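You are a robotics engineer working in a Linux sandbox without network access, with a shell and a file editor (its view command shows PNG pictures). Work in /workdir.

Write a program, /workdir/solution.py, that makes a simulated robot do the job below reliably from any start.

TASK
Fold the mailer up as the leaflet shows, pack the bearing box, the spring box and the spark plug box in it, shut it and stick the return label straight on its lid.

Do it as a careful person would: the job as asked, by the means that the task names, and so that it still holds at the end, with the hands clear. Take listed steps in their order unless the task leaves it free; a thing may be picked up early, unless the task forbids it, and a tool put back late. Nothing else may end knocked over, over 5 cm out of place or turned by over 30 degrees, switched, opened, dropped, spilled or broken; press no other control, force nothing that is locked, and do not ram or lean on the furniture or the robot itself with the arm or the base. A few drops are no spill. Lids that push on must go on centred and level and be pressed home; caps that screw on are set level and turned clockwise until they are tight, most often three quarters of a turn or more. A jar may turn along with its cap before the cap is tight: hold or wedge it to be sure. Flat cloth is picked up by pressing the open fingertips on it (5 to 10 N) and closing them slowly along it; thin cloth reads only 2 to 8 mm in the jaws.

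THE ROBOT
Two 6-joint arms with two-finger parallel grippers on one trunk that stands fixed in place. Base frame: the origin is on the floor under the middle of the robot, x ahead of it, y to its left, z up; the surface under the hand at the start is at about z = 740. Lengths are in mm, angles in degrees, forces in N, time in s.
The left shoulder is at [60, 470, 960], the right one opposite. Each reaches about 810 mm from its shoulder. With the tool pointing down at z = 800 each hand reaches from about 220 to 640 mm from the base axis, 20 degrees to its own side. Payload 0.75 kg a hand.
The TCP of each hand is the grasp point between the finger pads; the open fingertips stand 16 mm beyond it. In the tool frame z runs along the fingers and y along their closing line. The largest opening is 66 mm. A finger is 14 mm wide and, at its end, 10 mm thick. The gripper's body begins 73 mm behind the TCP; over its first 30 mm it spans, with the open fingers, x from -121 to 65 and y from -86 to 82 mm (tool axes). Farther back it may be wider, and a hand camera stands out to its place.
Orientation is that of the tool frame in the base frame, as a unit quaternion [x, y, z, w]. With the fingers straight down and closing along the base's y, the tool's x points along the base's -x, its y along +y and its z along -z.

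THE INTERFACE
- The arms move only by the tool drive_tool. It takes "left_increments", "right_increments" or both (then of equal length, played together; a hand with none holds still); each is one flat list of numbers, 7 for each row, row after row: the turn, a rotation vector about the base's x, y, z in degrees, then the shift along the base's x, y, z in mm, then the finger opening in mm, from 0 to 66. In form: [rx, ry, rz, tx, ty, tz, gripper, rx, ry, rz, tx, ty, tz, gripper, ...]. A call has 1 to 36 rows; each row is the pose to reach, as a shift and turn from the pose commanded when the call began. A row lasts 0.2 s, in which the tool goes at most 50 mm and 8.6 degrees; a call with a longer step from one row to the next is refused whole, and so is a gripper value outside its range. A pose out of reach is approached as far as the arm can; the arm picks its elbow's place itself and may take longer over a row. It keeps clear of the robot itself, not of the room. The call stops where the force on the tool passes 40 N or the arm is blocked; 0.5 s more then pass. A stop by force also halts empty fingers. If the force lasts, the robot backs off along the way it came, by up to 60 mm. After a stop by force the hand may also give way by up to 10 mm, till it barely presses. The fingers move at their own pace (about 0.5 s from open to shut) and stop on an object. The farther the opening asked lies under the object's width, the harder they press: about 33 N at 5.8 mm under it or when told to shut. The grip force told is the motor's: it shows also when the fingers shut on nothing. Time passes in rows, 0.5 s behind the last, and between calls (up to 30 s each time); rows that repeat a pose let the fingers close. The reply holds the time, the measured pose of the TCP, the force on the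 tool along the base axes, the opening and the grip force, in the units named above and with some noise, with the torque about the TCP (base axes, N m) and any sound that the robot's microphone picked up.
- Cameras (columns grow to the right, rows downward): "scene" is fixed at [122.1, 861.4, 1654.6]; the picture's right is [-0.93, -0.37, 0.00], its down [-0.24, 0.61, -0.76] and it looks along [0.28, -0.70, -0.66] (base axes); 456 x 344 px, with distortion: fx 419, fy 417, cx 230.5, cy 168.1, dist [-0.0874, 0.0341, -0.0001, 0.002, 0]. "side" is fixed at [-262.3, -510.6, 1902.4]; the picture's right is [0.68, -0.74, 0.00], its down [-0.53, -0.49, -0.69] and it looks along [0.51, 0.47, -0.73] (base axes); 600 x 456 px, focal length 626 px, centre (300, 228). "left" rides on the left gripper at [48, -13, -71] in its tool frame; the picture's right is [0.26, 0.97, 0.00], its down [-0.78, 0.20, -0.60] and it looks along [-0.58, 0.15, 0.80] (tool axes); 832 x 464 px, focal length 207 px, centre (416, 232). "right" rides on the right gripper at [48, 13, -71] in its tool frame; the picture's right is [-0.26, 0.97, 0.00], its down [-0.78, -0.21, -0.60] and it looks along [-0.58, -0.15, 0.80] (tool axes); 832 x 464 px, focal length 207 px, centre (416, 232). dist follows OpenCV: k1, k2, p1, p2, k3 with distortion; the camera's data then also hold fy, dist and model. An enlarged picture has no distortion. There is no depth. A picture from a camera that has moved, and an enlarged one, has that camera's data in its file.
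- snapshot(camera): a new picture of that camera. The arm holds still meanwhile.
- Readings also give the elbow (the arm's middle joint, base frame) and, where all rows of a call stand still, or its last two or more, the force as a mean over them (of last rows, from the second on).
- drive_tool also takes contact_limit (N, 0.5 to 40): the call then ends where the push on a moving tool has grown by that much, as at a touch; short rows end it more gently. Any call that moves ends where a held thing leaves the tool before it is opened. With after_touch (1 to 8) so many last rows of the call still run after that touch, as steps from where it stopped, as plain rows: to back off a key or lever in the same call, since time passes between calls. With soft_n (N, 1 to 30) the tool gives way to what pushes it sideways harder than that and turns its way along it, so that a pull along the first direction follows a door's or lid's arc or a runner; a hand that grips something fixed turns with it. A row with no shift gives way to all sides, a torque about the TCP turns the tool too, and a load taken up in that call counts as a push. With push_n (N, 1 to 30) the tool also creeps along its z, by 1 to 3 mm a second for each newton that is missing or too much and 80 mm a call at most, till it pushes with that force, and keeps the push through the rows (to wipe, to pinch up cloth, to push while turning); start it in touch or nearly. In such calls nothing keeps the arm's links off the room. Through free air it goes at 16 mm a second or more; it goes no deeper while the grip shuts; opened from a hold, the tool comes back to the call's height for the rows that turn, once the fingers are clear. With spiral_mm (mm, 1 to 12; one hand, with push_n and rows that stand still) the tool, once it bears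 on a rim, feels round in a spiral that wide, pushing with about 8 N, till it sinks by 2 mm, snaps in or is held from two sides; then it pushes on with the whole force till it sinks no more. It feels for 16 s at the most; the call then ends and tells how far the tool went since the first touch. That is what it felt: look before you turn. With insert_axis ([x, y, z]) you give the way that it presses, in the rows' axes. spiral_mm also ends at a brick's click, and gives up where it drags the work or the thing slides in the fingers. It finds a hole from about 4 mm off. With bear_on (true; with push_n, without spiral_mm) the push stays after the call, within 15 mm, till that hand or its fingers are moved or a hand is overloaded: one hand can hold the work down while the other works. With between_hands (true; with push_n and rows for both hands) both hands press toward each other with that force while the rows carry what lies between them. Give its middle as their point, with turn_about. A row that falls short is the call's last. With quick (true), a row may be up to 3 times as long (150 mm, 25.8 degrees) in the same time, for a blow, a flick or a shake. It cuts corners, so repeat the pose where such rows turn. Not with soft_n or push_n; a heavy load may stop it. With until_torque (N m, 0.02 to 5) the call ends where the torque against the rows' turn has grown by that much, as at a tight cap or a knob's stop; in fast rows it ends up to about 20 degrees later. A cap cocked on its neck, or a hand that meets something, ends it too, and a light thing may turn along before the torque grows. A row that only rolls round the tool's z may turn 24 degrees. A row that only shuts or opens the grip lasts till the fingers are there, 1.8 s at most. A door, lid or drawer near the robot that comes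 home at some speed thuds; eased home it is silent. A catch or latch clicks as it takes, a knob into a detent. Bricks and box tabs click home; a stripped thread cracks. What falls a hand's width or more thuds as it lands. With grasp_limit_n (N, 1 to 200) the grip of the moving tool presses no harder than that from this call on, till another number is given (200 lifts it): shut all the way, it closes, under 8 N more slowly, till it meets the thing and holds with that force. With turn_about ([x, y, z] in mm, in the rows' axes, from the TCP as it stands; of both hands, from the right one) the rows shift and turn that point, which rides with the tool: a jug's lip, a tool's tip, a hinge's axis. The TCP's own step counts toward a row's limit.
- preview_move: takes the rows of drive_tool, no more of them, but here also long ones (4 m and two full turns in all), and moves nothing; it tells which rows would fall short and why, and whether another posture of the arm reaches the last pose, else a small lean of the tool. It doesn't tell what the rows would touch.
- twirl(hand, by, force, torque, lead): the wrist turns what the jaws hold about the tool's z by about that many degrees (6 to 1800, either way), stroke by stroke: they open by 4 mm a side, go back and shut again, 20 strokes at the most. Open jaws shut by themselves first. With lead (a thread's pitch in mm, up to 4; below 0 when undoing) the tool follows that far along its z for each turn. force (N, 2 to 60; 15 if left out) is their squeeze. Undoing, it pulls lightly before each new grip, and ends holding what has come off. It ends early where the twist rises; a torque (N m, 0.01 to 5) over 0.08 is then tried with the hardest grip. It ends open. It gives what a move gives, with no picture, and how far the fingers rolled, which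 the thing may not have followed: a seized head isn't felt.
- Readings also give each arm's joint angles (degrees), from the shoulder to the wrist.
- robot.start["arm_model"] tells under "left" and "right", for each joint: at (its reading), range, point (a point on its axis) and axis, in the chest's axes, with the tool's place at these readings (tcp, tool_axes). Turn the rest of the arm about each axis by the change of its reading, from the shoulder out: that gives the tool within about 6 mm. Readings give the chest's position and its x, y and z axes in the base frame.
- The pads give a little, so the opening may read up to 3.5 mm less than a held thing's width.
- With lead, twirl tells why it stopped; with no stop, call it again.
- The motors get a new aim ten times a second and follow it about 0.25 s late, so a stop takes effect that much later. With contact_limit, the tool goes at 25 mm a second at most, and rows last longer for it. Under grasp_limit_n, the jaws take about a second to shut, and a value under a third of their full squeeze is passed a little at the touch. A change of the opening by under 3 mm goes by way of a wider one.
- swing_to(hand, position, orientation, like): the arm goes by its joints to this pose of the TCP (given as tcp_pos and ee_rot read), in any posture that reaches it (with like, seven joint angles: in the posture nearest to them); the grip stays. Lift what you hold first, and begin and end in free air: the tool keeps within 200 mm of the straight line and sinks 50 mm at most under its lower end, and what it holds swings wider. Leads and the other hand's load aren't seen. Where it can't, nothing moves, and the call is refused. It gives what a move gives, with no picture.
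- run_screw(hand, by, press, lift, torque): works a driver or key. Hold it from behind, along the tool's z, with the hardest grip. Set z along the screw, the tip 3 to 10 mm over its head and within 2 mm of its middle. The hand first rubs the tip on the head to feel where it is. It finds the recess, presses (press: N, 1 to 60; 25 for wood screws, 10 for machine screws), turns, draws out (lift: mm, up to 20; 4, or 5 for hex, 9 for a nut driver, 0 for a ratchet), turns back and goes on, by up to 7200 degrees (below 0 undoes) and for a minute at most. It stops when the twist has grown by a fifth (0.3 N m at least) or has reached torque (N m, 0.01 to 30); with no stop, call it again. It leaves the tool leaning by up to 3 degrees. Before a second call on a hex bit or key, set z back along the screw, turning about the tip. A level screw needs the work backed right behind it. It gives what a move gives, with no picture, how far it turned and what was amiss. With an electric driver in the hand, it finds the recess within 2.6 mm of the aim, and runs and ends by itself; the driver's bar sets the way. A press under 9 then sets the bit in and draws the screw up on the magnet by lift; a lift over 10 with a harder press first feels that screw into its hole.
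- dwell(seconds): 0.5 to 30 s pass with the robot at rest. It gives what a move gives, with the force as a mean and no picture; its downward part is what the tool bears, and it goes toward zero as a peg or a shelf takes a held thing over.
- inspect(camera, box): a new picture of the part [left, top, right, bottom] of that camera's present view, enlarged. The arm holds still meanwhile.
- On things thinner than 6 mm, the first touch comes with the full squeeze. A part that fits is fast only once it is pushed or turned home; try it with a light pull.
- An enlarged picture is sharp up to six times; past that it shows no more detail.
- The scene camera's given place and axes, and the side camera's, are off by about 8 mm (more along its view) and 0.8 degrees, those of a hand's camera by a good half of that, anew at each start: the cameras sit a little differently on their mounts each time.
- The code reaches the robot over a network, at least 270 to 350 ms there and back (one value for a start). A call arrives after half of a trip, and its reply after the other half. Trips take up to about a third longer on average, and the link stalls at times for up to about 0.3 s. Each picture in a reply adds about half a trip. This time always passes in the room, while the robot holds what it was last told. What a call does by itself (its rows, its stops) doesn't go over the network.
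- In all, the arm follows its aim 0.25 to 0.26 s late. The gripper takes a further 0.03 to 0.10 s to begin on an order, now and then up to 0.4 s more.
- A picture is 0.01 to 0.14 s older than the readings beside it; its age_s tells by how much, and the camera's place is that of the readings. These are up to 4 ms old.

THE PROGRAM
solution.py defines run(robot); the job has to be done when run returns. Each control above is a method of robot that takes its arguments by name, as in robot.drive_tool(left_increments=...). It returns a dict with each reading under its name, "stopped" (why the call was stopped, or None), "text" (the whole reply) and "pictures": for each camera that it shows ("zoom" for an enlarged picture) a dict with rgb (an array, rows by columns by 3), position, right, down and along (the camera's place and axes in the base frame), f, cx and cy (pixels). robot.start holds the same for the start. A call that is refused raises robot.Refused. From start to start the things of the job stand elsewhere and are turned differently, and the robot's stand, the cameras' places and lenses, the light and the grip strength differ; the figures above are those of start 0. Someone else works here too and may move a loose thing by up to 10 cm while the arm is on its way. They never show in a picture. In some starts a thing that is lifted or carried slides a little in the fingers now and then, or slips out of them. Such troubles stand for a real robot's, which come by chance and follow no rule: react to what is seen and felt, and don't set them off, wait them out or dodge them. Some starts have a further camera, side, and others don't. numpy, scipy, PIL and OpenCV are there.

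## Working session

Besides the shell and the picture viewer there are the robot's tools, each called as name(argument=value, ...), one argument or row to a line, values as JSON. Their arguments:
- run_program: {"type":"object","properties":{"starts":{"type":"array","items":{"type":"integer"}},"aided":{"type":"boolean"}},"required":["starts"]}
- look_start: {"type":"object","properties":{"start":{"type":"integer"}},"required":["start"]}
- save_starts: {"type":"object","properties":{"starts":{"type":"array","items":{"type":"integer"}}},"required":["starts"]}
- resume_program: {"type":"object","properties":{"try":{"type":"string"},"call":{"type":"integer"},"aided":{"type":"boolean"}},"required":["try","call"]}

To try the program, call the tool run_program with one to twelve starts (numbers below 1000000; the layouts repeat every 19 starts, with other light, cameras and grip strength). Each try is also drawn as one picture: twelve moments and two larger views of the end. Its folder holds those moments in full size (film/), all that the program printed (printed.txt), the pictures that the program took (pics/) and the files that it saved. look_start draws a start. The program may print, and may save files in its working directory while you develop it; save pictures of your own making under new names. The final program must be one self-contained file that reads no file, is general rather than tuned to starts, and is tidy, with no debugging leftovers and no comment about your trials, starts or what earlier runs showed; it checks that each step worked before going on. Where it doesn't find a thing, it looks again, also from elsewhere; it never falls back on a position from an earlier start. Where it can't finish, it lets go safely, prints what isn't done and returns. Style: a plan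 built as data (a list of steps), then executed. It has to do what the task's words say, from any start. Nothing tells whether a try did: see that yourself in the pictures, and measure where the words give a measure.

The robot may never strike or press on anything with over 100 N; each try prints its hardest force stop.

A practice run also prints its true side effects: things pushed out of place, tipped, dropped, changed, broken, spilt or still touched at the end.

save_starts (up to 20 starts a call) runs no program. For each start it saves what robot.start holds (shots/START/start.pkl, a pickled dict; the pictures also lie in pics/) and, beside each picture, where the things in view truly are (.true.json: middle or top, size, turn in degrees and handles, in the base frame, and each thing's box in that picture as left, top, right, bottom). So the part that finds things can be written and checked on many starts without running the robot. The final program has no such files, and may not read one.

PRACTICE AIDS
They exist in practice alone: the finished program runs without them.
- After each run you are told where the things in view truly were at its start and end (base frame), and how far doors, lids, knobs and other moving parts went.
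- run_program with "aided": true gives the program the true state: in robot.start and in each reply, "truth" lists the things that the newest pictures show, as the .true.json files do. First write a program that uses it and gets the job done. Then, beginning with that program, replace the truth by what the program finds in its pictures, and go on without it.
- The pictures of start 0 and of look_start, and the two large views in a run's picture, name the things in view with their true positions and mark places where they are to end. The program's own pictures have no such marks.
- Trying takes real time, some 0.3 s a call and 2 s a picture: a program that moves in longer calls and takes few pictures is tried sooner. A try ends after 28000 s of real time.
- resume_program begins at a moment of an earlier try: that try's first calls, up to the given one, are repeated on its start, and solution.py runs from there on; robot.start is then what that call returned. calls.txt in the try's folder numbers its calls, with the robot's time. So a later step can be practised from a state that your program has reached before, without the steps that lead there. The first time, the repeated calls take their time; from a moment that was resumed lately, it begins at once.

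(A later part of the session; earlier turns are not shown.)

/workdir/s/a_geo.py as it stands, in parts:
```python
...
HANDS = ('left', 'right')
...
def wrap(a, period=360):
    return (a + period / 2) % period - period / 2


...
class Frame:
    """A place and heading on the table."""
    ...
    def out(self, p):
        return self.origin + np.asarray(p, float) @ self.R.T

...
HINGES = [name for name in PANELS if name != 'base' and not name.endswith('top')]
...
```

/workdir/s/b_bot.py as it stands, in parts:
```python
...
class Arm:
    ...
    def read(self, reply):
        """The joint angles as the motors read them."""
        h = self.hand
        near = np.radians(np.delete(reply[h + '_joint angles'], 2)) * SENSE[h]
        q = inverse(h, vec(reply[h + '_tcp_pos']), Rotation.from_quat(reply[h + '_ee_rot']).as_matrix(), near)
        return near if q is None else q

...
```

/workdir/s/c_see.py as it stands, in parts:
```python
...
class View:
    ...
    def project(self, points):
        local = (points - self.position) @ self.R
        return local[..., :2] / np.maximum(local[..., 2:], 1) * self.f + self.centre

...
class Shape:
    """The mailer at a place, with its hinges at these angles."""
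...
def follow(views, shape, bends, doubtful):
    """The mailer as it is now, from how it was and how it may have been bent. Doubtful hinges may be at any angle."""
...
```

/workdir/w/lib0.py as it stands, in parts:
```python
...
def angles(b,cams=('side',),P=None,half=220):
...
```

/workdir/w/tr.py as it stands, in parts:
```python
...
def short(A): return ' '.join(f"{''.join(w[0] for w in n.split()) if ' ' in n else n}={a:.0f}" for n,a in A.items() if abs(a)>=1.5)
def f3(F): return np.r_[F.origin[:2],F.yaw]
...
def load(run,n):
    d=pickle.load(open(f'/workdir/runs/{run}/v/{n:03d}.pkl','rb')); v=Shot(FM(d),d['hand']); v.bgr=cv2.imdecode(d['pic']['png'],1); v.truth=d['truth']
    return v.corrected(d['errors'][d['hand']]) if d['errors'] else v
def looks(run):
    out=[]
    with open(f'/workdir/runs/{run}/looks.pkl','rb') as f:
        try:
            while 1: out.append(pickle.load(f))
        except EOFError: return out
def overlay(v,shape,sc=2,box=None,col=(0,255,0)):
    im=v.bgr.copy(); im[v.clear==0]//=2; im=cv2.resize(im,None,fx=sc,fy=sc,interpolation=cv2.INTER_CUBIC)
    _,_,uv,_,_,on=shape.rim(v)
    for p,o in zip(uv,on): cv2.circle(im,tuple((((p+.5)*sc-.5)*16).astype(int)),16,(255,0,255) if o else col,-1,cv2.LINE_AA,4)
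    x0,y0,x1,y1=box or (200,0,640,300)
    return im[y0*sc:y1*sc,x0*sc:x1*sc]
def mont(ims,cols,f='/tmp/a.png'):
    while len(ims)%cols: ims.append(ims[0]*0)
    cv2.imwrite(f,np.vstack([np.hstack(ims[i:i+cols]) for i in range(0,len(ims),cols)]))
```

```bash
cd /workdir; cat s/e_pack.py s/f_label.py s/g_job.py
```

```text
# ---------------------------------------------------------------- packing and shutting

SLOTS = {'bearing box': (-41, 7, 0), 'spring box': (45, -7, 0), 'spark plug box': (4, 0, 7)}
PACKING_LEAN = [(-16, 0)]
ANY_LEAN = list(itertools.product((-44, -30, -16, 0, 16, 30), (0, -9, 9, -17, 17)))


def grip_point(name):
    return Z * (BOXES[name][2] - 12)


def grip_opening(name):
    return min(66, BOXES[name][1] + 26)


class Packing(Folding):
    """The left hand moves the boxes. A grip is the tool's axes in the box's frame, whose x runs along the box."""

    def other_boxes(self, name):
        return [place.out(box_body(other)) for other, place in self.boxes.items() if other != name]

    def grip_room(self, name, place, grip):
        """How much room the left arm has to come down on a box that lies at this place."""
        p, R = place.out(grip_point(name)), place.R @ grip
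        marks = [p - R[:, 2] * 100, p]
        if not self.m.can('left', WORLD, [Key(marks[0], R, swing=True, rows=1), *map(Key, marks)]):
            return -1
        return min(self.room('left', mark, R, grip_opening(name), self.other_boxes(name)) for mark in marks[:2])

    def best_grip(self, name, place, leans):
        """The grip with the most room, and that room."""
        length, width, _ = BOXES[name]
        options = [(turn(Z * a) @ aim(lean(*tilt), X), abs(tilt[0]) / 20 + abs(tilt[1]) / 2.5)
                   for a in range(0, 360, 90 if length == width else 180) for tilt in leans]
        rated = [(grip, self.grip_room(name, place, grip), cost) for grip, cost in options]
        return max(rated, key=lambda option: min(option[1], 18) - option[2] + option[1] / 100)[:2]

    def seek(self, name):
        """Look for a box all over the table."""
        self.find_box(name, self.overview() + self.shoot_from(left=(480, 330, 330, 0, (560, 260)), right=FAR_EYES[0]))

    def sight(self, name, place, slack):
        """Where the box is, if the left hand sees it near this place; else the hand draws back and it is sought."""
        try:
            seen = self.find_box(name, self.shoot('left'))
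        except Failed:
            seen = 0
        shift = place.into(self.boxes[name].origin)[:2]
        spin = wrap(self.boxes[name].yaw - place.yaw, 90 if name == 'bearing box' else 180)
        if seen > 0.5 and np.linalg.norm(shift) < slack and abs(spin) < slack:
            return place.moved(*shift, spin)
        self.go(WORLD, left=[Key(self.m.arms['left'].tips()[0] - self.m.arms['left'].tips()[1][:, 2] * 50)])
        if seen <= 0.5:
            self.seek(name)
        return None

    def pick(self, name, leans):
        """Lift a box; tells the grip."""
        p, opening = grip_point(name), grip_opening(name)
        for _ in range(5):
            place = self.boxes[name]
            grip, room = self.best_grip(name, place, leans)
            if room < 2:
                raise Failed(f'the {name} is out of reach')
            self.go(place, left=[Key(p - grip[:, 2] * 100, grip, 66, swing=True)])
            place = self.sight(name, place, 15)
            if place:
                self.go(place, left=[Key(p - grip[:, 2] * 30 + Z * 5, grip)])
                place = self.sight(name, place, 6)
            if place:
                break
        else:
            raise Failed(f'the {name} is not clearly seen')
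        self.go(place, left=[Key(p - grip[:, 2] * 25, grip, opening, rows=2), Key(p, rows=3), Key(p, grip=0, rows=4), Key(rows=2)])
        self.check_grip(name)
        self.go(place, True, left=[Key(p + Z * 20, rows=2), Key(p - grip[:, 2] * 70 + Z * 20)])
        self.check_grip(name)
        return grip

    def check_grip(self, name):
        if not -6 < self.m.opening('left') - BOXES[name][1] < 4:
            raise Failed(f'the {name} is not between the jaws')

    def sweep(self):
        """Convex bodies round all places that the blank and the hands at work on it will pass."""
        blank = np.vstack(OUTLINES)
        parts = [place.out(blank) for place in [*self.glide(self.station('back'), 1, 9), self.station('ears')]]
        parts += [self.station(stage).out(np.vstack([blank, room])) for stage, room in (('front', FLAP_ROOM), ('tray', EAR_ROOM))]
        return [np.vstack([corners - Z * 80, corners + Z * 80]) for corners in parts]

    def well_placed(self, name, place, zone, room=5):
        return ((not zone or distance(place.out(filled([box_body(name)])), zone) > 15 + room)
                and self.best_grip(name, place, PACKING_LEAN)[1] > room)

    def set_aside(self, name, zone=()):
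        """Unless a box lies clear of the zone and can be gripped for packing, move it to the nearest place where it does."""
        if self.well_placed(name, self.boxes[name], zone):
            return
        grip, p = self.pick(name, ANY_LEAN), grip_point(name)
        start, corners, others = self.boxes[name], filled([box_body(name)]), self.other_boxes(name)

        def gap(place):
            return distance(place.out(corners), others)
        places = [Frame(*p) for p in itertools.product(range(320, 590, 25), range(360, 536, 25), range(0, 360, 45))
                  if p[1] <= max(460, self.leaflet.origin[1] + 430)]
        for place in sorted(places, key=lambda place: np.linalg.norm(place.origin - start.origin) - 5 * min(gap(place), 60)):
            if (gap(place) > 22 and self.leaflet.into(place.out(corners))[:, 1].min() > -430
                    and self.grip_room(name, place, grip) > 7 and self.well_placed(name, place, zone, 10)):
                break
        else:
            raise Failed(f'there is no room for the {name}')
        self.go(place, True, left=[Key(p - grip[:, 2] * 70 + Z * 20, grip, swing=True), Key(p + Z * 20), Key(p + Z, rows=3)])
        self.check_grip(name)
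        self.go(place, left=[Key(grip=grip_opening(name), rows=3), Key(rows=1), Key(p - grip[:, 2] * 30), Key(p - grip[:, 2] * 100, grip=66)])
        self.find_box(name, self.shoot('left'))

    def make_room(self, name):
        self.set_aside(name, self.sweep())

    def pack(self, name):
        self.set_aside(name)
        self.pick(name, PACKING_LEAN)
        (x, tilt, drop), width = SLOTS[name], BOXES[name][1]
        R = turn(Y * tilt) @ turn(Z * 90) @ aim(lean(*PACKING_LEAN[0]), X)
        p, above = vec(x, 4, CARD + drop + abs(sind(tilt)) * width / 2) + grip_point(name), vec(x / 2, -4, 105)
        self.go(None, True, left=[Key((-300, -50, 130), R, swing=True), Key(above)])
        self.check_grip(name)
        self.go(None, True, left=[Key(p + (-x / 10, 0, 25)), Key(p, rows=4)])
        self.go(left=[Key(rows=1), Key(grip=width + 7, rows=3), Key(rows=1), Key(p + (-x / 8, 0, 30), rows=3), Key(above), Key(grip=66, rows=3)])
        self.find_box(name, self.shoot('left'))
        self.go(left=[Key((-250, -40, 130))])
        if (abs(self.mailer.into(self.boxes[name].origin)[:2]) > (80, 40)).any():
            raise Failed(f'the {name} is not in the tray')


class Shutting(Packing):
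    """The lid goes down with its wings and its tuck inside."""

    def fold_wing(self, hand):
        s, wing = SIDE[hand], f'{hand} wing'
        poses = {0: (1, 27, -4), 80: (-15, 42, -5), 156: (-25, 36, -15)}

        def key(a, gap=0, **how):
            flex = 0 if gap else 6 * cosd(a) * min(a / 15, 1)
            return self.bear(wing, {**self.angles, 'lid': self.angles['lid'] + flex, wing: a}, (s * 132, 176),
                             slant(*along(a, poses), s), gap, force=3, **how)
        self.push_over(hand, key, self.angles[wing], 146)

    def crease_tuck(self):
        """Slip the jaws over the tuck and turn them about its hinge."""
        def key(a, grip, back=0, rows=2, swing=False):
            Rf, tf = fold_up({**self.angles, 'tuck': a})['tuck']
            body = Rf @ polar(122 - a * 0.15)
            return Key(Rf @ vec(22, 240, CARD / 2) + tf + body * back, aim(body, -X), grip, rows=rows, swing=swing)
        rest = self.angles['tuck']
        self.go(left=[key(rest, 44, 75, None, True), key(rest, 44, rows=5), key(rest, 7, rows=3)]
                + [key(a, 7) for a in np.linspace(rest, 94, 11)])
        self.m.wait(6)
        self.go(left=[key(a, 7, rows=1) for a in np.linspace(88, 52, 8)] + [key(52, 30, rows=3), key(52, 30, 75, 4)])

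    def tuck_key(self, lid, tuck, reach, force, tilt, grip, side=0, gap=0, rows=2):
        """The front fingertip bears on the tuck, `reach` from its hinge; the other one stands over the lid."""
        back = np.interp(tuck, (75, 95), (91, 84.5))
        Rf, tf = fold_up({'back': back, 'lid': lid + 90 - back, 'tuck': tuck})['tuck']
        R, normal = aim(lean(side, tilt), -X), Rf[:, 2]
        front = -np.sign(R[1, 1])
        edge = vec(5 * np.tanh(8 * normal @ R[:, 0]), front * (grip / 2 + 7 * np.clip(front * 8 * normal @ R[:, 1], 0, 1)), 0)
        return Key(Rf @ vec(np.interp(lid, (0, 50), (20, 42)), 229.5 + reach, -gap) + tf, R, grip, normal * force, rows, edge)

    def lid_key(self, lid, tilt, grip, force=1, drag=0, gap=0, rows=2):
        """The rear fingertip bears on the lid."""
        Rf, tf = fold_up({'back': 86, 'lid': lid + 4})['lid']
        R = aim(lean(-22, tilt), -X)
        return Key(Rf @ vec(42, 204, -gap) + tf, R, grip, Rf[:, 2] * force + Rf[:, 1] * drag, rows, (0, np.sign(R[1, 1]) * grip / 2, 0))

    def shut(self):
        """With the jaws astride the corner of lid and tuck, bring the tuck down behind the front wall; press the lid home."""
        lid, tuck = self.angles['back'] + self.angles['lid'] - 90, self.angles['tuck']
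        start = self.tuck_key(lid, tuck, 35, 0, 5, 66, -28, gap=15, rows=None)
        self.go(left=[Key(start.p + (0, -25, 45), start.R, 66, at=start.at, swing=True), start])
        path = [(lid, tuck, 35, 0, 5, 66, -28), (13, 64, 35, 2.5, 0, 66, -26), (30, 74, 34, 3.5, -12, 66, -24),
                (45, 90, 33, 5, -24, 48, -22), (55, 107, 33, 6, -30, 37, -22), (69, 103, 32, 4.5, -28, 37, -22)]
        self.both('left', [self.tuck_key(*row) for a, b in zip(path, path[1:]) for row in np.linspace(a, b, 4)[1:]], -4 * X)
        self.both('left', [self.lid_key(71, -12, 44, rows=3), self.lid_key(74, -5, 66, rows=3)]
                  + [self.lid_key(a, -5, 66, 3) for a in (79, 84, 89)] + [self.lid_key(91, -5, 66, 12, 5, rows=4)], -4 * X)
        self.m.wait(15)
        self.both('left', [self.lid_key(90, -5, 66, 0, gap=gap) for gap in (0, 10, 60)], -4 * X)


# ---------------------------------------------------------------- the label

LID_TOP = 65.0


class Labelling(Shutting):
    """Poses on the label are in its frame: y from the free end, which is gripped, toward the end on the feeder."""

    def label_key(self, shift=(0, 0, 0), grip=0, back=0, **how):
        askew, camera = self.label_grip
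        body = polar(askew - 90, 21)
        return Key(vec(min(askew * 0.4, 16), -27, 0) + shift + body * back, aim(body, polar(askew) * camera), grip, **how)

    def label_spot(self):
        return self.mailer.moved(20, z=LID_TOP)

    def label_room(self, grip):
        """How much room the right arm has to peel and lay the label with this grip."""
        self.label_grip, room = grip, [15]
        keys = [self.label_key(Z * 30, back=60), self.label_key(), self.label_key(Z * 90)]
        for place in self.label, self.label_spot().moved(z=10):
            p, R = place.out(keys[0].p), place.R @ keys[0].R
            room += [max((self.m.arms['right'].ease(place, keys, q) for q in postures('right', p - R[:, 2] * TIP, R)), default=-1)]
            room += [distance(place.out(key.p) + gripper_points(26) @ R.T, [PLATFORM]) - 10 for key in keys]
        return min(room) - abs(grip[0] - 30) / 20 - (grip[1] > 0)

    def peel_label(self):
        self.find_label(self.shoot_from(right=(400, 330, 420, 180, (480, 250))))
        self.label_grip = max(itertools.product(range(0, 76, 5), (-1, 1)), key=self.label_room)
        key = self.label_key
        self.go(self.label, right=[key((0, 0, 30), 66, 60, swing=True)])
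        self.shoot('right')
        self.go(self.label, right=[key((0, 0, 0), 26, 30), key((0, -3, 0), 26, rows=4), key(rows=5), key(rows=2)])
        self.go(self.label, True, right=[key((0, 0, 8), rows=3), key((0, 3, 25), rows=5), key((0, 8, 50), rows=6), key((0, 5, 90), rows=6)])
        self.shoot('right')

    def lay_label(self):
        key, spot = self.label_key, self.label_spot()
        self.go(spot, True, right=[key((0, 0, 90), swing=True), key((0, 3, 28))])
        self.shoot('left', 'right')
        self.go(spot, True, left=[Key((-60, 10, 60), aim(lean(-30, 0), -X), 0, swing=True)], right=[key((0, 1, 12), rows=6)])
        self.go(spot, left=[Key((0, 22, 20)), Key((0, 22, 2), rows=3), Key(push=-Z * 8, rows=3)])
        self.go(spot, right=[key((0, 1, 16), 10, rows=3), key((0, 1, 16), 10, 10, rows=5), key((0, 1, 8), 10, 32, rows=6)])
        self.go(spot, right=[key((0, 0, 80), 10, 40)], left=[Key(rows=2), Key((0, 22, 15)), Key((-60, 10, 60))])

    def stick_label(self):
        self.peel_label()
        self.lay_label()

    def press_label(self):
        """Dab the label down all over."""
        R, keys = aim(lean(-15, 0), -X), []
        for y, x in itertools.product((26, 0, -26), (0, -22, 22)):
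            keys += [Key((x, y, 12), R), Key((x, y, 2), rows=2), Key(push=-Z * 7, rows=2), Key(push=-Z * 7, rows=1), Key((x, y, 12), rows=2)]
        self.go(self.label_spot(), left=[Key((0, 26, 60), R, 0, swing=True), *keys, Key((-30, 0, 70))])


# ---------------------------------------------------------------- the plan

class Step:
    """what: in words; action, details: the method and its arguments; hold: how the mailer is held meanwhile;
    bends: the angles that it should leave hinges at; least: the angles that show it is done;
    slack: how much less will do after two tries; locks: those hinges then stay as they are; tries: how often to try.
    """

    def __init__(self, what, action, *details, hold=None, bends=None, least=None, slack=0, locks=False, tries=4):
        self.what, self.action, self.details, self.hold = what, action, details, hold
        self.bends, self.least, self.slack, self.locks, self.tries = bends or {}, least or {}, slack, locks, tries


def ear_steps(hand):
    hold, front, back = (OTHER[hand], 'clamp'), f'{hand} front ear', f'{hand} back ear'
    return [Step(f'fold the {front} in', Job.fold_ear, hand, 'front', hold=hold, bends={front: 91}, least={front: 76}),
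            Step(f'fold the {back} in', Job.fold_ear, hand, 'back', hold=hold, bends={back: 93, front: 84, 'back': 75},
                 least={back: 76})]


def side_steps(hand):
    hold, outer, inner = (OTHER[hand], 'clamp'), f'{hand} outer', f'{hand} inner'
    square = dict.fromkeys([outer, inner, f'{hand} front ear', f'{hand} back ear'], 90)
    return [Step('stand the back wall upright', Job.nudge_back_wall, hand, hold=hold, bends={'back': 87},
                 least={'back': 83}, slack=5),
            Step(f'lift the {hand} side flap', Job.nick, hand, SIDE_FLAP[hand], 4, 52, hold=hold, bends={inner: 8}, least={inner: 3.5}),
            Step(f'raise the {hand} side', Job.raise_side, hand, hold=hold, bends={outer: 48, inner: 14}, least={outer: 32}),
            Step(f'roll the {hand} side over and lock it', Job.roll_side, hand, hold=hold, bends=square,
                 least={outer: 82, inner: 80}, locks=True)]


def make_plan():
    by_right, by_left = ('right', 'press', (0, -6), (14, 0), (-1, 0, 0)), ('left', 'press', (15, 15), (-16, 4), (1, 0, 0))
    by_flap, by_wall = ('right', 'press', (214, 0), (9, 0), (-1, 0, 0)), ('right', 'steady')
    return [
        *(Step(f'move the {name} out of the way', Job.make_room, name) for name in BOXES),
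        Step('lay the blank square', Job.slide, 'back', tries=10),
        Step('lift the lid end', Job.nick, 'left', LID_FLAP, 3.8, 40, hold=by_right, bends={'back': 5}, least={'back': 3}),
        Step('raise the back wall', Job.lift, 'left', LID_FLAP, 68, 12, 2.2, 12, hold=by_right,
             bends={'back': 30, 'lid': 0}, least={'back': 24}),
        Step('turn the blank', Job.slide, 'front', tries=6),
        Step('lift the front edge', Job.nick, 'right', FRONT_FLAP, 2.7, 36, hold=by_left, bends={'front': 9}, least={'front': 5}),
        Step('raise the front wall', Job.lift, 'right', FRONT_FLAP, 100, 9, 2.5, 0.5, hold=by_left,
             bends={'front': 53}, least={'front': 32}),
        Step('fold the back wall up', Job.set_back_wall, hold=by_flap,
             bends={'back': 87, 'lid': 0, 'left back ear': -12, 'right back ear': -12}, least={'back': 84}, slack=6),
        Step('fold the front wall up', Job.set_front_wall, hold=by_flap,
             bends={'front': 87, 'left front ear': -9, 'right front ear': -9}, least={'front': 74}),
        Step('lay the tray square', Job.carry, 'ears', hold=('right', 'clamp')),
        *ear_steps('right'),
        Step('bring the tray to the middle', Job.carry, 'tray', hold=('left', 'clamp')),
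        *ear_steps('left'), *side_steps('left'), *side_steps('right'),
        *(Step(f'pack the {name}', Job.pack, name) for name in BOXES),
        Step('fold the right wing in', Job.fold_wing, 'right', hold=('left', 'clamp', 32, 12),
             bends={'right wing': 92, 'lid': 2}, least={'right wing': 78}),
        Step('fold the left wing in', Job.fold_wing, 'left', hold=('right', 'clamp', 28, 8),
             bends={'left wing': 92, 'lid': 2}, least={'left wing': 78}),
        Step('crease the tuck', Job.crease_tuck, hold=by_wall, bends={'tuck': 50, 'lid': 3}, least={'tuck': 32}),
        Step('shut the lid', Job.shut, hold=by_wall, bends={'lid': 92, 'tuck': 90}, least={'lid': 84}),
        Step('stick the label on', Job.stick_label, tries=1),
        Step('press the label down', Job.press_label),
    ]


class Job(Labelling):
    """Carries out the steps: each is checked, and tried again if it has not worked."""

    def reached(self, step):
        done = all(self.angles[hinge] >= least - step.slack * (self.tries > 1) for hinge, least in step.least.items())
        if done and step.locks:
            self.locked.update(step.bends)
        return done

    def withdraw(self, hand):
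        """Back a hand away from whatever it touches."""
        p, R = self.m.arms[hand].tips()
        grip = min(66, max(self.m.opening(hand), 0) + 12)
        for way in (-R[:, 2] * 80 + Z * 10, Z * 80, -R[:, 2] * 30):
            try:
                return self.go(WORLD, **{hand: [Key(grip=grip, rows=3), Key(p + way, rows=6)]})
            except Failed:
                pass

    def recover(self, step):
        for hand in self.free_hands():
            if self.m.arms[hand].tips()[0][2] < TABLE + 230:
                self.withdraw(hand)
        self.let_go()
        self.look(step.bends, step.bends)

    def perform(self, step):
        trouble = None
        for self.tries in range(step.tries):
            try:
                if trouble:
                    self.recover(step)
                trouble = None
                if step.least and self.reached(step):
                    return
                self.secure(step.hold)
                step.action(self, *step.details)
                if step.least:
                    self.look(step.bends, step.least)
                if self.reached(step):
                    return
            except (Failed, self.m.robot.Refused) as why:
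                trouble = why
                print(f'{step.what}: {why}')
        raise Failed(trouble or 'it does not stay')
```

```bash
cd /workdir; cat s/x_dev.py w/mk.py w/tr.py w/vv.py w/t7.py w/env.sh
```

```text
# ---- dev harness
import pickle, sys, os, glob
np.set_printoptions(precision=1, suppress=True, linewidth=200)
TN={'front wall':'front','back wall':'back','lid':'lid','tuck flap':'tuck'}
for _h in HANDS: TN.update({f'{_h} {a}':f'{_h} {b}' for a,b in (('outer wall','outer'),('wall top','top'),('inner wall','inner'),('front ear','front ear'),('back ear','back ear'),('lid wing','wing'))})
def true_angles(T): return {TN[t['name'][7:]]:t['now'] for t in T if 'now' in t and t['name'][7:] in TN}
def tied(A):
    A=dict(A)
    for h in HANDS:
        t,i=A.pop(h+' top',None),A.pop(h+' inner',None)
        if t is not None and i is not None: A[h+' inner']=(t+i)/2
    return A
def short(A): return ' '.join(f"{''.join(w[0] for w in n.split()) if ' ' in n else n}={a:.0f}" for n,a in A.items() if abs(a)>=1.5)
def true_pose(T,angles):
    m=T.get('mailer'); src,dst=([(0,0)],[m['centre'][:2]]) if m else ([],[]); pl=fold_up(angles)
    for t in T.values():
        n=TN.get(t['name'][7:])
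        if n and n.split()[-1] in('outer','inner','top','front','back','lid'):
            R,tt=pl[n]; o=PANELS[n][3]; c=(o.min(0)+o.max(0))/2
            if n.endswith('inner'): c[0]=np.sign(c[0])*204.3
            src.append((R@c+tt)[:2]); dst.append(t['centre'][:2])
    if len(src)<3: return None
    a,b=np.array(src)@[1,1j],np.array(dst)@[1,1j]; z=((b-b.mean())*np.conj(a-a.mean())).sum(); z/=abs(z); o=b.mean()-z*a.mean()
    return Frame(o.real,o.imag,np.degrees(np.angle(z)))
def f3(F): return np.r_[F.origin[:2],F.yaw]
def log(*a):
    with open('log.txt','a') as f: print(*a,file=f)
class Spy:
    "the robot, recording"
    def __init__(s,r): s.r=r; s.Refused=r.Refused; s.start=r.start; s.T={}; s.new={}; s.n=0; s.pics=[]; s.all={}; os.makedirs('v',exist_ok=True)
    def __getattr__(s,n):
        def f(**k):
            r=getattr(s.r,n)(**k)
            if n in('snapshot','inspect'):
                T={t['name']:t for t in r.get('truth',[])}; s.T.update(T); s.new.update(T); s.all[s.n]=T; p=dict(r['pictures'][k['camera'] if n=='snapshot' else 'zoom']); p['png']=cv2.imencode('.png',p.pop('rgb')[:,:,::-1])[1]
                pickle.dump(dict(pic=p,hand=k['camera'],truth=T,reply=s.last,step=s.job.i,errors=s.job.errors),open(f'v/{s.n:03d}.pkl','wb')); s.pics.append(s.n); s.n+=1
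            else:
                s.last={a:b for a,b in r.items() if a not in('pictures','arm_model','truth')}
                x=[l for l in r['text'].split('\n') if l and not l.startswith(('left_','right_','chest','time','stops so')) and 'joints allow' not in l and 'of its own' not in l]
                if x: log(f"      t{r['time']:.0f}",*x)
            return r
        return f
KEEP=('errors','mailer','label','leaflet','angles','boxes','held','bias','label_grip','A','locked')
class DevJob(Job):
    i=-1; bias=None; label_grip=None; A={}
    def go(s,frame=None,carrying=False,**keys):
        try: Job.go(s,frame,carrying,**keys)
        finally:
            F=frame or s.mailer
            if s.i>=0: log(f"        t{s.m.reply['time']:.0f}",*[f"{h[0]}{F.into(s.m.measured(h)[0]).round().astype(int).tolist()} e{(F.R.T@(s.m.measured(h)[0]-s.m.arms[h].tips()[0])).round().astype(int).tolist()}".replace(', ',',')+(f" g{s.m.opening(h):.0f}" if s.m.opening(h)>1 else '')+f" F{np.linalg.norm(s.m.reply[h+'_force']):.0f}" for h in keys])
            if s.spy: s.probe('       ',s.spy,log)
    spy=None
    def lock_side(s,hand):
        s.spy=hand; s.probe('       ',hand,log)
        try: Job.lock_side(s,hand)
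        finally: s.spy=None
    def look(s,*a): s.m.robot.pics=[]; return Job.look(s,*a)
    def shoot(s,*h): s.m.robot.new={}; return Job.shoot(s,*h)
    def true(s):
        T={}
        for n in s.m.robot.pics[-4:]: T.update(s.m.robot.all[n])
        s.A=true_angles(T.values()); P=true_pose(T,{**s.angles,**s.A}); s.A=tied(s.A)
        if P and s.bias is None: s.bias=f3(s.mailer)-f3(P); s.bias[2]=wrap(s.bias[2])
        return P and Frame(*(f3(P)+s.bias))
    def track(s,bends,doubtful):
        before=(f3(s.mailer),dict(s.angles)); ok=Job.track(s,bends,doubtful); P=s.true(); m=s.m.robot.new.get('mailer',{})
        with open('looks.pkl','ab') as f: pickle.dump(dict(step=s.i,pics=s.m.robot.pics,bends=bends,doubtful=list(doubtful),before=before,pose=P and f3(P),angles=dict(s.A),got=(f3(s.mailer),dict(s.angles)),held=s.held,tilt=m.get('tilt')),f)
        e=f3(s.mailer)-f3(P or s.mailer); e[2]=wrap(e[2]); E={n:s.angles[n]-a for n,a in s.A.items()}; bad={n:d for n,d in E.items() if abs(d)>10}
        log(f"    look{s.m.robot.pics}",'' if ok else 'UNSEEN',f3(s.mailer),short(s.angles),f"TILT {m['tilt']}" if m.get('tilt') else '','ERR',e,short({n:d for n,d in E.items() if abs(d)>3}))
        if P and (bad or not ok or abs(e).max()>4):
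            print('TRACK',s.i,s.m.robot.pics,ok,e,short(bad))
            if TRUTH: s.mailer=P; s.angles={**s.angles,**bends,**s.A}; return True
        return ok
    def probe(s,tag='',only='',print=print):
        r=s.m.robot.snapshot(camera='scene'); A=true_angles(r['truth'])
        print(tag,' '.join(f"{''.join(w[0] for w in n.split())}={a:.1f}" for n,a in sorted(A.items()) if any(w in n for w in only.split(','))),*[f"{h[0]}{s.mailer.into(s.m.measured(h)[0])} g{s.m.opening(h):.1f} F{s.mailer.R.T@s.m.reply[h+'_force']}" for h in s.free_hands()],*[l for l in s.m.reply['text'].split('\n') if 'heard' in l]); return A
    def find_box(s,name,views):
        r=Job.find_box(s,name,views); t=s.m.robot.new.get(name); F=s.boxes[name]
        log('    box',s.m.robot.pics[-2:],name,f3(F),round(r,2),*([(F.origin[:2]-t['centre'][:2]).round(),round(wrap(F.yaw-t['yaw'],90)),'z',t['foot_top_z'],'tilt',t['tilt']] if t else [])); return r
def run(robot):
    sp=Spy(robot); j=sp.job=DevJob(Motion(sp)); plan=make_plan()
    if FROM<0:
        for h in HANDS: j.m.settle(h)
        j.survey(); j.true(); log('survey',j.bias,j.errors,f3(j.leaflet),f3(j.label))
    else:
        S=pickle.load(open(f'/workdir/runs/{RESUME[:3]}_{os.getcwd().split("_")[-1]}/state{FROM}.pkl','rb')); sp.last=S['last']
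        for k,v in S['job'].items(): setattr(j,k,Frame(*v[1:]) if type(v)==tuple and v[0]=='F' else v)
        j.boxes={n:Frame(*v) for n,v in j.boxes.items()}
        for h in HANDS: j.m.arms[h].__dict__.update(S['arms'][h])
    if 'experiment' in globals(): j.i=FROM; return experiment(j,plan)
    for j.i,st in list(enumerate(plan))[max(FROM,0):TO]:
        d={k:getattr(j,k) for k in KEEP}; d['boxes']={n:f3(F) for n,F in d['boxes'].items()}
        pickle.dump(dict(time=j.m.reply['time'],last=sp.last,job={k:('F',*f3(v),v.origin[2]) if isinstance(v,Frame) else v for k,v in d.items()},arms={h:a.__dict__ for h,a in j.m.arms.items()}),open(f'state{j.i}.pkl','wb'))
        log(f"== {j.i} t{j.m.reply['time']:.0f}",st.what)
        try: j.perform(st)
        except Failed as e: print('FAILED',j.i,st.what,e,'|',short(j.angles)); log('FAILED',e); break
        if j.tries: print(j.i,st.what,'tries',j.tries+1)
    else:
        j.let_go(); j.look({'lid':90}); print('END',short(j.angles))
    for cam in ('side','scene'):
        if cam in robot.start['pictures'] or FROM>=0:
            try: sp.snapshot(camera=cam)
            except robot.Refused: pass
import sys,pickle,glob,os
# usage: mk.py FROM TO TRUTH [run_start]   (FROM -1: from the start)
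fr,to,tr=map(int,sys.argv[1:4]); head=f'FROM,TO,TRUTH={fr},{to},{tr}\n'
if len(sys.argv)>4:
    d='/workdir/runs/'+sys.argv[4]; t=pickle.load(open(f'{d}/state{fr}.pkl','rb'))['time']
    c=min([(abs(float(l.split()[1])-t),int(l.split()[0])) for l in open(d+'/calls.txt') if l[0].isdigit()])[1]
    head+=f'RESUME={os.path.basename(d)!r}\n'; print('resume',os.path.basename(d),c)
parts=sorted(glob.glob('/workdir/s/[a-w]_*.py'))+['/workdir/s/x_dev.py']
parts+=sys.argv[5:]
open('/workdir/solution.py','w').write(head+''.join(open(p).read() for p in parts))
import glob,pickle,sys,time
for f in sorted(glob.glob('/workdir/s/[a-w]_*.py')): exec(open(f).read())
np.set_printoptions(precision=1, suppress=True, linewidth=200)
def short(A): return ' '.join(f"{''.join(w[0] for w in n.split()) if ' ' in n else n}={a:.0f}" for n,a in A.items() if abs(a)>=1.5)
def f3(F): return np.r_[F.origin[:2],F.yaw]
class FM(Motion):
    def __init__(s,d):
        s.arms={h:Arm(h) for h in HANDS}; s.reply=d['reply']; s.robot=s; s.d=d
    def snapshot(s,camera): p=dict(s.d['pic']); p['rgb']=cv2.imdecode(p['png'],1)[:,:,::-1]; return {'pictures':{camera:p}}
def load(run,n):
    d=pickle.load(open(f'/workdir/runs/{run}/v/{n:03d}.pkl','rb')); v=Shot(FM(d),d['hand']); v.bgr=cv2.imdecode(d['pic']['png'],1); v.truth=d['truth']
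    return v.corrected(d['errors'][d['hand']]) if d['errors'] else v
def looks(run):
    out=[]
    with open(f'/workdir/runs/{run}/looks.pkl','rb') as f:
        try:
            while 1: out.append(pickle.load(f))
        except EOFError: return out
def overlay(v,shape,sc=2,box=None,col=(0,255,0)):
    im=v.bgr.copy(); im[v.clear==0]//=2; im=cv2.resize(im,None,fx=sc,fy=sc,interpolation=cv2.INTER_CUBIC)
    _,_,uv,_,_,on=shape.rim(v)
    for p,o in zip(uv,on): cv2.circle(im,tuple((((p+.5)*sc-.5)*16).astype(int)),16,(255,0,255) if o else col,-1,cv2.LINE_AA,4)
    x0,y0,x1,y1=box or (200,0,640,300)
    return im[y0*sc:y1*sc,x0*sc:x1*sc]
def mont(ims,cols,f='/tmp/a.png'):
    while len(ims)%cols: ims.append(ims[0]*0)
    cv2.imwrite(f,np.vstack([np.hstack(ims[i:i+cols]) for i in range(0,len(ims),cols)]))
import sys,pickle,cv2,numpy as np
# vv.py out cols scale run n n n ... (run:n allowed)
out,cols,sc,run=sys.argv[1],int(sys.argv[2]),float(sys.argv[3]),sys.argv[4]
ims=[]
for a in sys.argv[5:]:
    r,n=a.split(':') if ':' in a else (run,a)
    d=pickle.load(open(f'/workdir/runs/{r}/v/{int(n):03d}.pkl','rb')); im=cv2.imdecode(d['pic']['png'],1)
    im=cv2.resize(im,(832,464)) if im.shape[1]!=832 else im
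    im=cv2.resize(im,None,fx=sc,fy=sc,interpolation=cv2.INTER_AREA if sc<1 else cv2.INTER_CUBIC)
    cv2.putText(im,f"{r[4:]} {n} {d['hand']} s{d['step']}",(5,16),0,0.5,(0,255,255),1); ims.append(im)
while len(ims)%cols: ims.append(ims[0]*0)
cv2.imwrite(out,np.vstack([np.hstack(ims[i:i+cols]) for i in range(0,len(ims),cols)]))
exec(open('/workdir/w/tr.py').read())
run='064_start8'; ims=[]
for L in looks(run):
    if L['pics'][0] in (68,71,73) or (L['step'] in(15,16) and L['bends']):
        V=[load(run,n) for n in L['pics']]; A={**L['got'][1],**L['angles']}; P=Frame(*L['got'][0])
        ear='left front ear' if L['step']==15 else 'left back ear'
        print(L['pics'],L['step'],short(L['angles']),'|',short(L['got'][1]))
        for v in V:
            print([(a,int(likeness([v],Shape(P,{**A,ear:a}))-likeness([v],Shape(P,A)))) for a in (-10,0,20,40,60,70,80,85,90,95,100,120)])
            ims.append(overlay(v,Shape(P,A),box=(250,20,580,260)))
mont(ims[:6],2)
(OMP_NUM_THREADS=1 python3 w/t3.py env 0 1 2 3 4 5 6 7 8 9 > w/o1.txt 2>&1 &  OMP_NUM_THREADS=1 python3 w/t3.py env 10 11 12 13 14 15 16 17 18 > w/o2.txt 2>&1; wait); cat w/o1.txt w/o2.txt | grep -v "pack the spark plug box | l.fing/[bs][a-z]*=-\?[012]#[0-9@]* l.fing/[bs][a-z]*=-\?[012]#[0-9@]*$" | grep -v "front [a-z]* | r.rail/platform=\(9\|1.\)#[0-9@]*$"
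```

```bash
cd /workdir; cat > w/t9.py <<'E'
# batch: t9.py tag run... ; env PATCH=file to exec after the sources; only looks with bends unless ALL=1
import os
exec(open('/workdir/w/tr.py').read())
if os.environ.get('PATCH'): exec(open(os.environ['PATCH']).read())
def tied(A):
    A=dict(A)
    for h in HANDS:
        t=A.pop(h+' top',None)
        if t is not None and h+' inner' in A: A[h+' inner']=(t+A[h+' inner'])/2
    return A
only=os.environ.get('ONLY','')
for run in sys.argv[1:]:
    for L in looks(run):
        if L['pose'] is None or not (L['bends'] or os.environ.get('ALL')) or not any(only in b for b in L['doubtful'] or ['']): continue
        V=[load(run,n) for n in L['pics']]; t=time.time()
        bends={k:v for k,v in L['bends'].items() if k in HINGES}; doubt=[k for k in L['doubtful'] if k in HINGES]
        S,seen=follow(V,Shape(Frame(*L['before'][0]),tied(L['before'][1])),bends,doubt); T=tied(L['angles'])
        e=f3(S.place)-L['pose']; e[2]=wrap(e[2]); E={n:S.angles[n]-a for n,a in T.items()}
        print(run,L['step'],L['pics'],f'{seen:.2f}',e,'|',*[f"{d}: {S.angles[d]:.0f}/{T.get(d,np.nan):.0f}" for d in doubt],'|',short({n:d for n,d in E.items() if abs(d)>5}),f'{time.time()-t:.0f}s',flush=True)
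E
export OMP_NUM_THREADS=1; (ONLY=ear python3 w/t9.py 064_start0 064_start3 064_start6 064_start8 064_start15 > /tmp/o1 2>&1 & ONLY=ear python3 w/t9.py 066_start2 066_start3 066_start6 066_start8 > /tmp/o2 2>&1; wait); cat /tmp/o1 /tmp/o2
```

```text
064_start0 12 [62, 63] 0.89 [ 0.5 -1.4 -0.1] | right front ear: 88/91 |  2s
064_start0 13 [64, 65] 0.88 [-0.2 -1.  -0.1] | right back ear: 91/nan |  2s
064_start0 15 [69, 70] 0.88 [0.4 1.3 0.1] | left front ear: 92/91 |  2s
064_start0 16 [71, 72] 0.87 [-0.3  1.3 -0.1] | left back ear: 95/nan |  2s
064_start3 12 [64, 65] 0.90 [-0.1 -0.7 -0.1] | right front ear: 91/91 |  2s
064_start3 13 [66, 67] 0.92 [-0.3 -0.7 -0.2] | right back ear: 92/nan |  2s
064_start3 15 [79, 80] 0.86 [-0.2  1.   0.3] | left front ear: 90/91 |  2s
064_start3 16 [81, 82] 0.81 [-0.7  0.4  0.1] | left back ear: 88/nan |  3s
064_start3 19 [89, 90, 91, 92] 0.84 [-0.9 -0.1  0. ] | left outer: 44/48 left inner: 54/53 left front ear: 95/91 left back ear: 91/nan |  14s
064_start3 19 [94, 95, 96, 97] 0.82 [-0.8 -0.3  0.1] | left outer: 42/45 left inner: 49/48 left front ear: 92/91 left back ear: 95/nan |  14s
064_start6 12 [64, 65] 0.90 [-0.1 -0.6 -0.2] | right front ear: 91/91 |  3s
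064_start6 13 [66, 67] 0.90 [-0.2 -0.3 -0.1] | right back ear: 94/nan |  2s
064_start8 12 [57, 58] 0.86 [-0.4 -1.4 -0.1] | right front ear: 90/91 |  2s
064_start8 13 [59, 60] 0.86 [-0.3 -1.2 -0.1] | right back ear: 88/nan |  2s
064_start8 15 [68, 69] 0.85 [-0.6  0.2  0.3] | left front ear: -1/91 | lfe=-92 3s
064_start8 16 [70, 71] 0.73 [-0.5  0.   0.3] | left back ear: 74/nan | front=-5 2s
064_start8 16 [72, 73] 0.74 [-0.6 -0.2  0.2] | left back ear: 79/nan |  2s
064_start8 19 [80, 81, 82, 83] 0.83 [-0.4 -1.  -0.2] | left outer: 45/49 left inner: 54/53 left front ear: 96/91 left back ear: 96/nan |  14s
064_start8 19 [85, 86, 87, 88] 0.80 [-0.5 -0.8 -0.3] | left outer: 47/50 left inner: 55/54 left front ear: 93/91 left back ear: 92/nan |  14s
064_start15 12 [72, 73] 0.90 [ 0.6 -1.8 -0.2] | right front ear: 91/91 |  2s
064_start15 13 [74, 75] 0.93 [ 0.4 -1.4 -0.2] | right back ear: 90/nan |  2s
064_start15 15 [79, 80] 0.91 [-0.1  0.1  0.1] | left front ear: 92/91 |  2s
064_start15 16 [81, 82] 0.85 [-0.5  0.   0.1] | left back ear: 92/nan |  2s
066_start2 12 [62, 63] 0.89 [ 0.1 -1.2 -0.3] | right front ear: 93/91 |  2s
066_start2 13 [64, 65] 0.91 [ 0.3 -1.3 -0. ] | right back ear: 95/nan |  2s
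066_start2 15 [69, 70] 0.83 [0.8 0.9 0.2] | left front ear: 91/92 |  2s
066_start2 16 [71, 72] 0.82 [ 0.7  0.7 -0.1] | left back ear: 93/nan | lfe=-5 2s
066_start2 19 [92, 93, 94, 95] 0.83 [-0.2 -0.4 -0.1] | left outer: 48/52 left inner: 44/43 left front ear: 94/90 left back ear: 96/nan |  14s
066_start3 12 [60, 61] 0.90 [ 0.2 -0.9 -0.1] | right front ear: 92/91 |  3s
066_start3 13 [62, 63] 0.91 [-0.5 -0.4 -0.2] | right back ear: 92/nan |  2s
066_start3 15 [68, 69] 0.87 [-0.1  1.2  0.2] | left front ear: 92/91 |  2s
066_start3 16 [70, 71] 0.81 [-0.6  0.6  0.2] | left back ear: 91/nan |  2s
066_start6 12 [62, 63] 0.90 [ 0.1 -0.7 -0.1] | right front ear: 92/91 |  2s
066_start6 13 [64, 65] 0.92 [-0.3 -0.  -0.1] | right back ear: 92/nan |  2s
066_start6 15 [70, 71] 0.86 [-0.4  1.7  0.3] | left front ear: 92/91 |  2s
066_start6 16 [72, 73] 0.82 [-0.1  1.9  0.2] | left back ear: 92/nan |  2s
066_start8 12 [55, 56] 0.88 [-0.3 -1.4 -0. ] | right front ear: 91/91 |  2s
066_start8 13 [57, 58] 0.88 [ 0.1 -1.2 -0. ] | right back ear: 88/nan |  2s
066_start8 15 [63, 64] 0.83 [-0.1  0.6  0.2] | left front ear: -1/91 | lfe=-92 3s
066_start8 16 [65, 66] 0.77 [-0.4  0.2  0.2] | left back ear: 68/nan |  3s
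066_start8 16 [67, 68] 0.75 [-1.   0.2  0.2] | left back ear: 76/nan |  3s
066_start8 19 [88, 89, 90, 91] 0.80 [-0.7 -0.8 -0.1] | left outer: 48/52 left inner: 48/47 left front ear: 93/91 left back ear: 93/nan |  14s
```

```bash
cd /workdir; cat > w/t7.py <<'E'
exec(open('/workdir/w/tr.py').read())
run='066_start8'; ims=[]
for L in looks(run):
    if L['pics'][0] in (63,65):
        V=[load(run,n) for n in L['pics']]; A={**L['got'][1],**L['angles']}; P=Frame(*L['got'][0])
        if L['step']==16: A['left back ear']=91
        for v in V:
            im=cv2.resize(v.bgr,None,fx=3,fy=3,interpolation=cv2.INTER_CUBIC)
            c=v.project(P.out((-100,0,40))).astype(int); box=(c[0]-110,max(c[1]-80,0),c[0]+110,max(c[1]-80,0)+160)
            ims.append(np.clip(im[box[1]*3:box[3]*3,box[0]*3:box[2]*3].astype(float)*1.3,0,255).astype(np.uint8))
            ims.append(overlay(v,Shape(P,A),3,box))
mont(ims,2)
E
python3 w/t7.py
```

```text
(no output)
```

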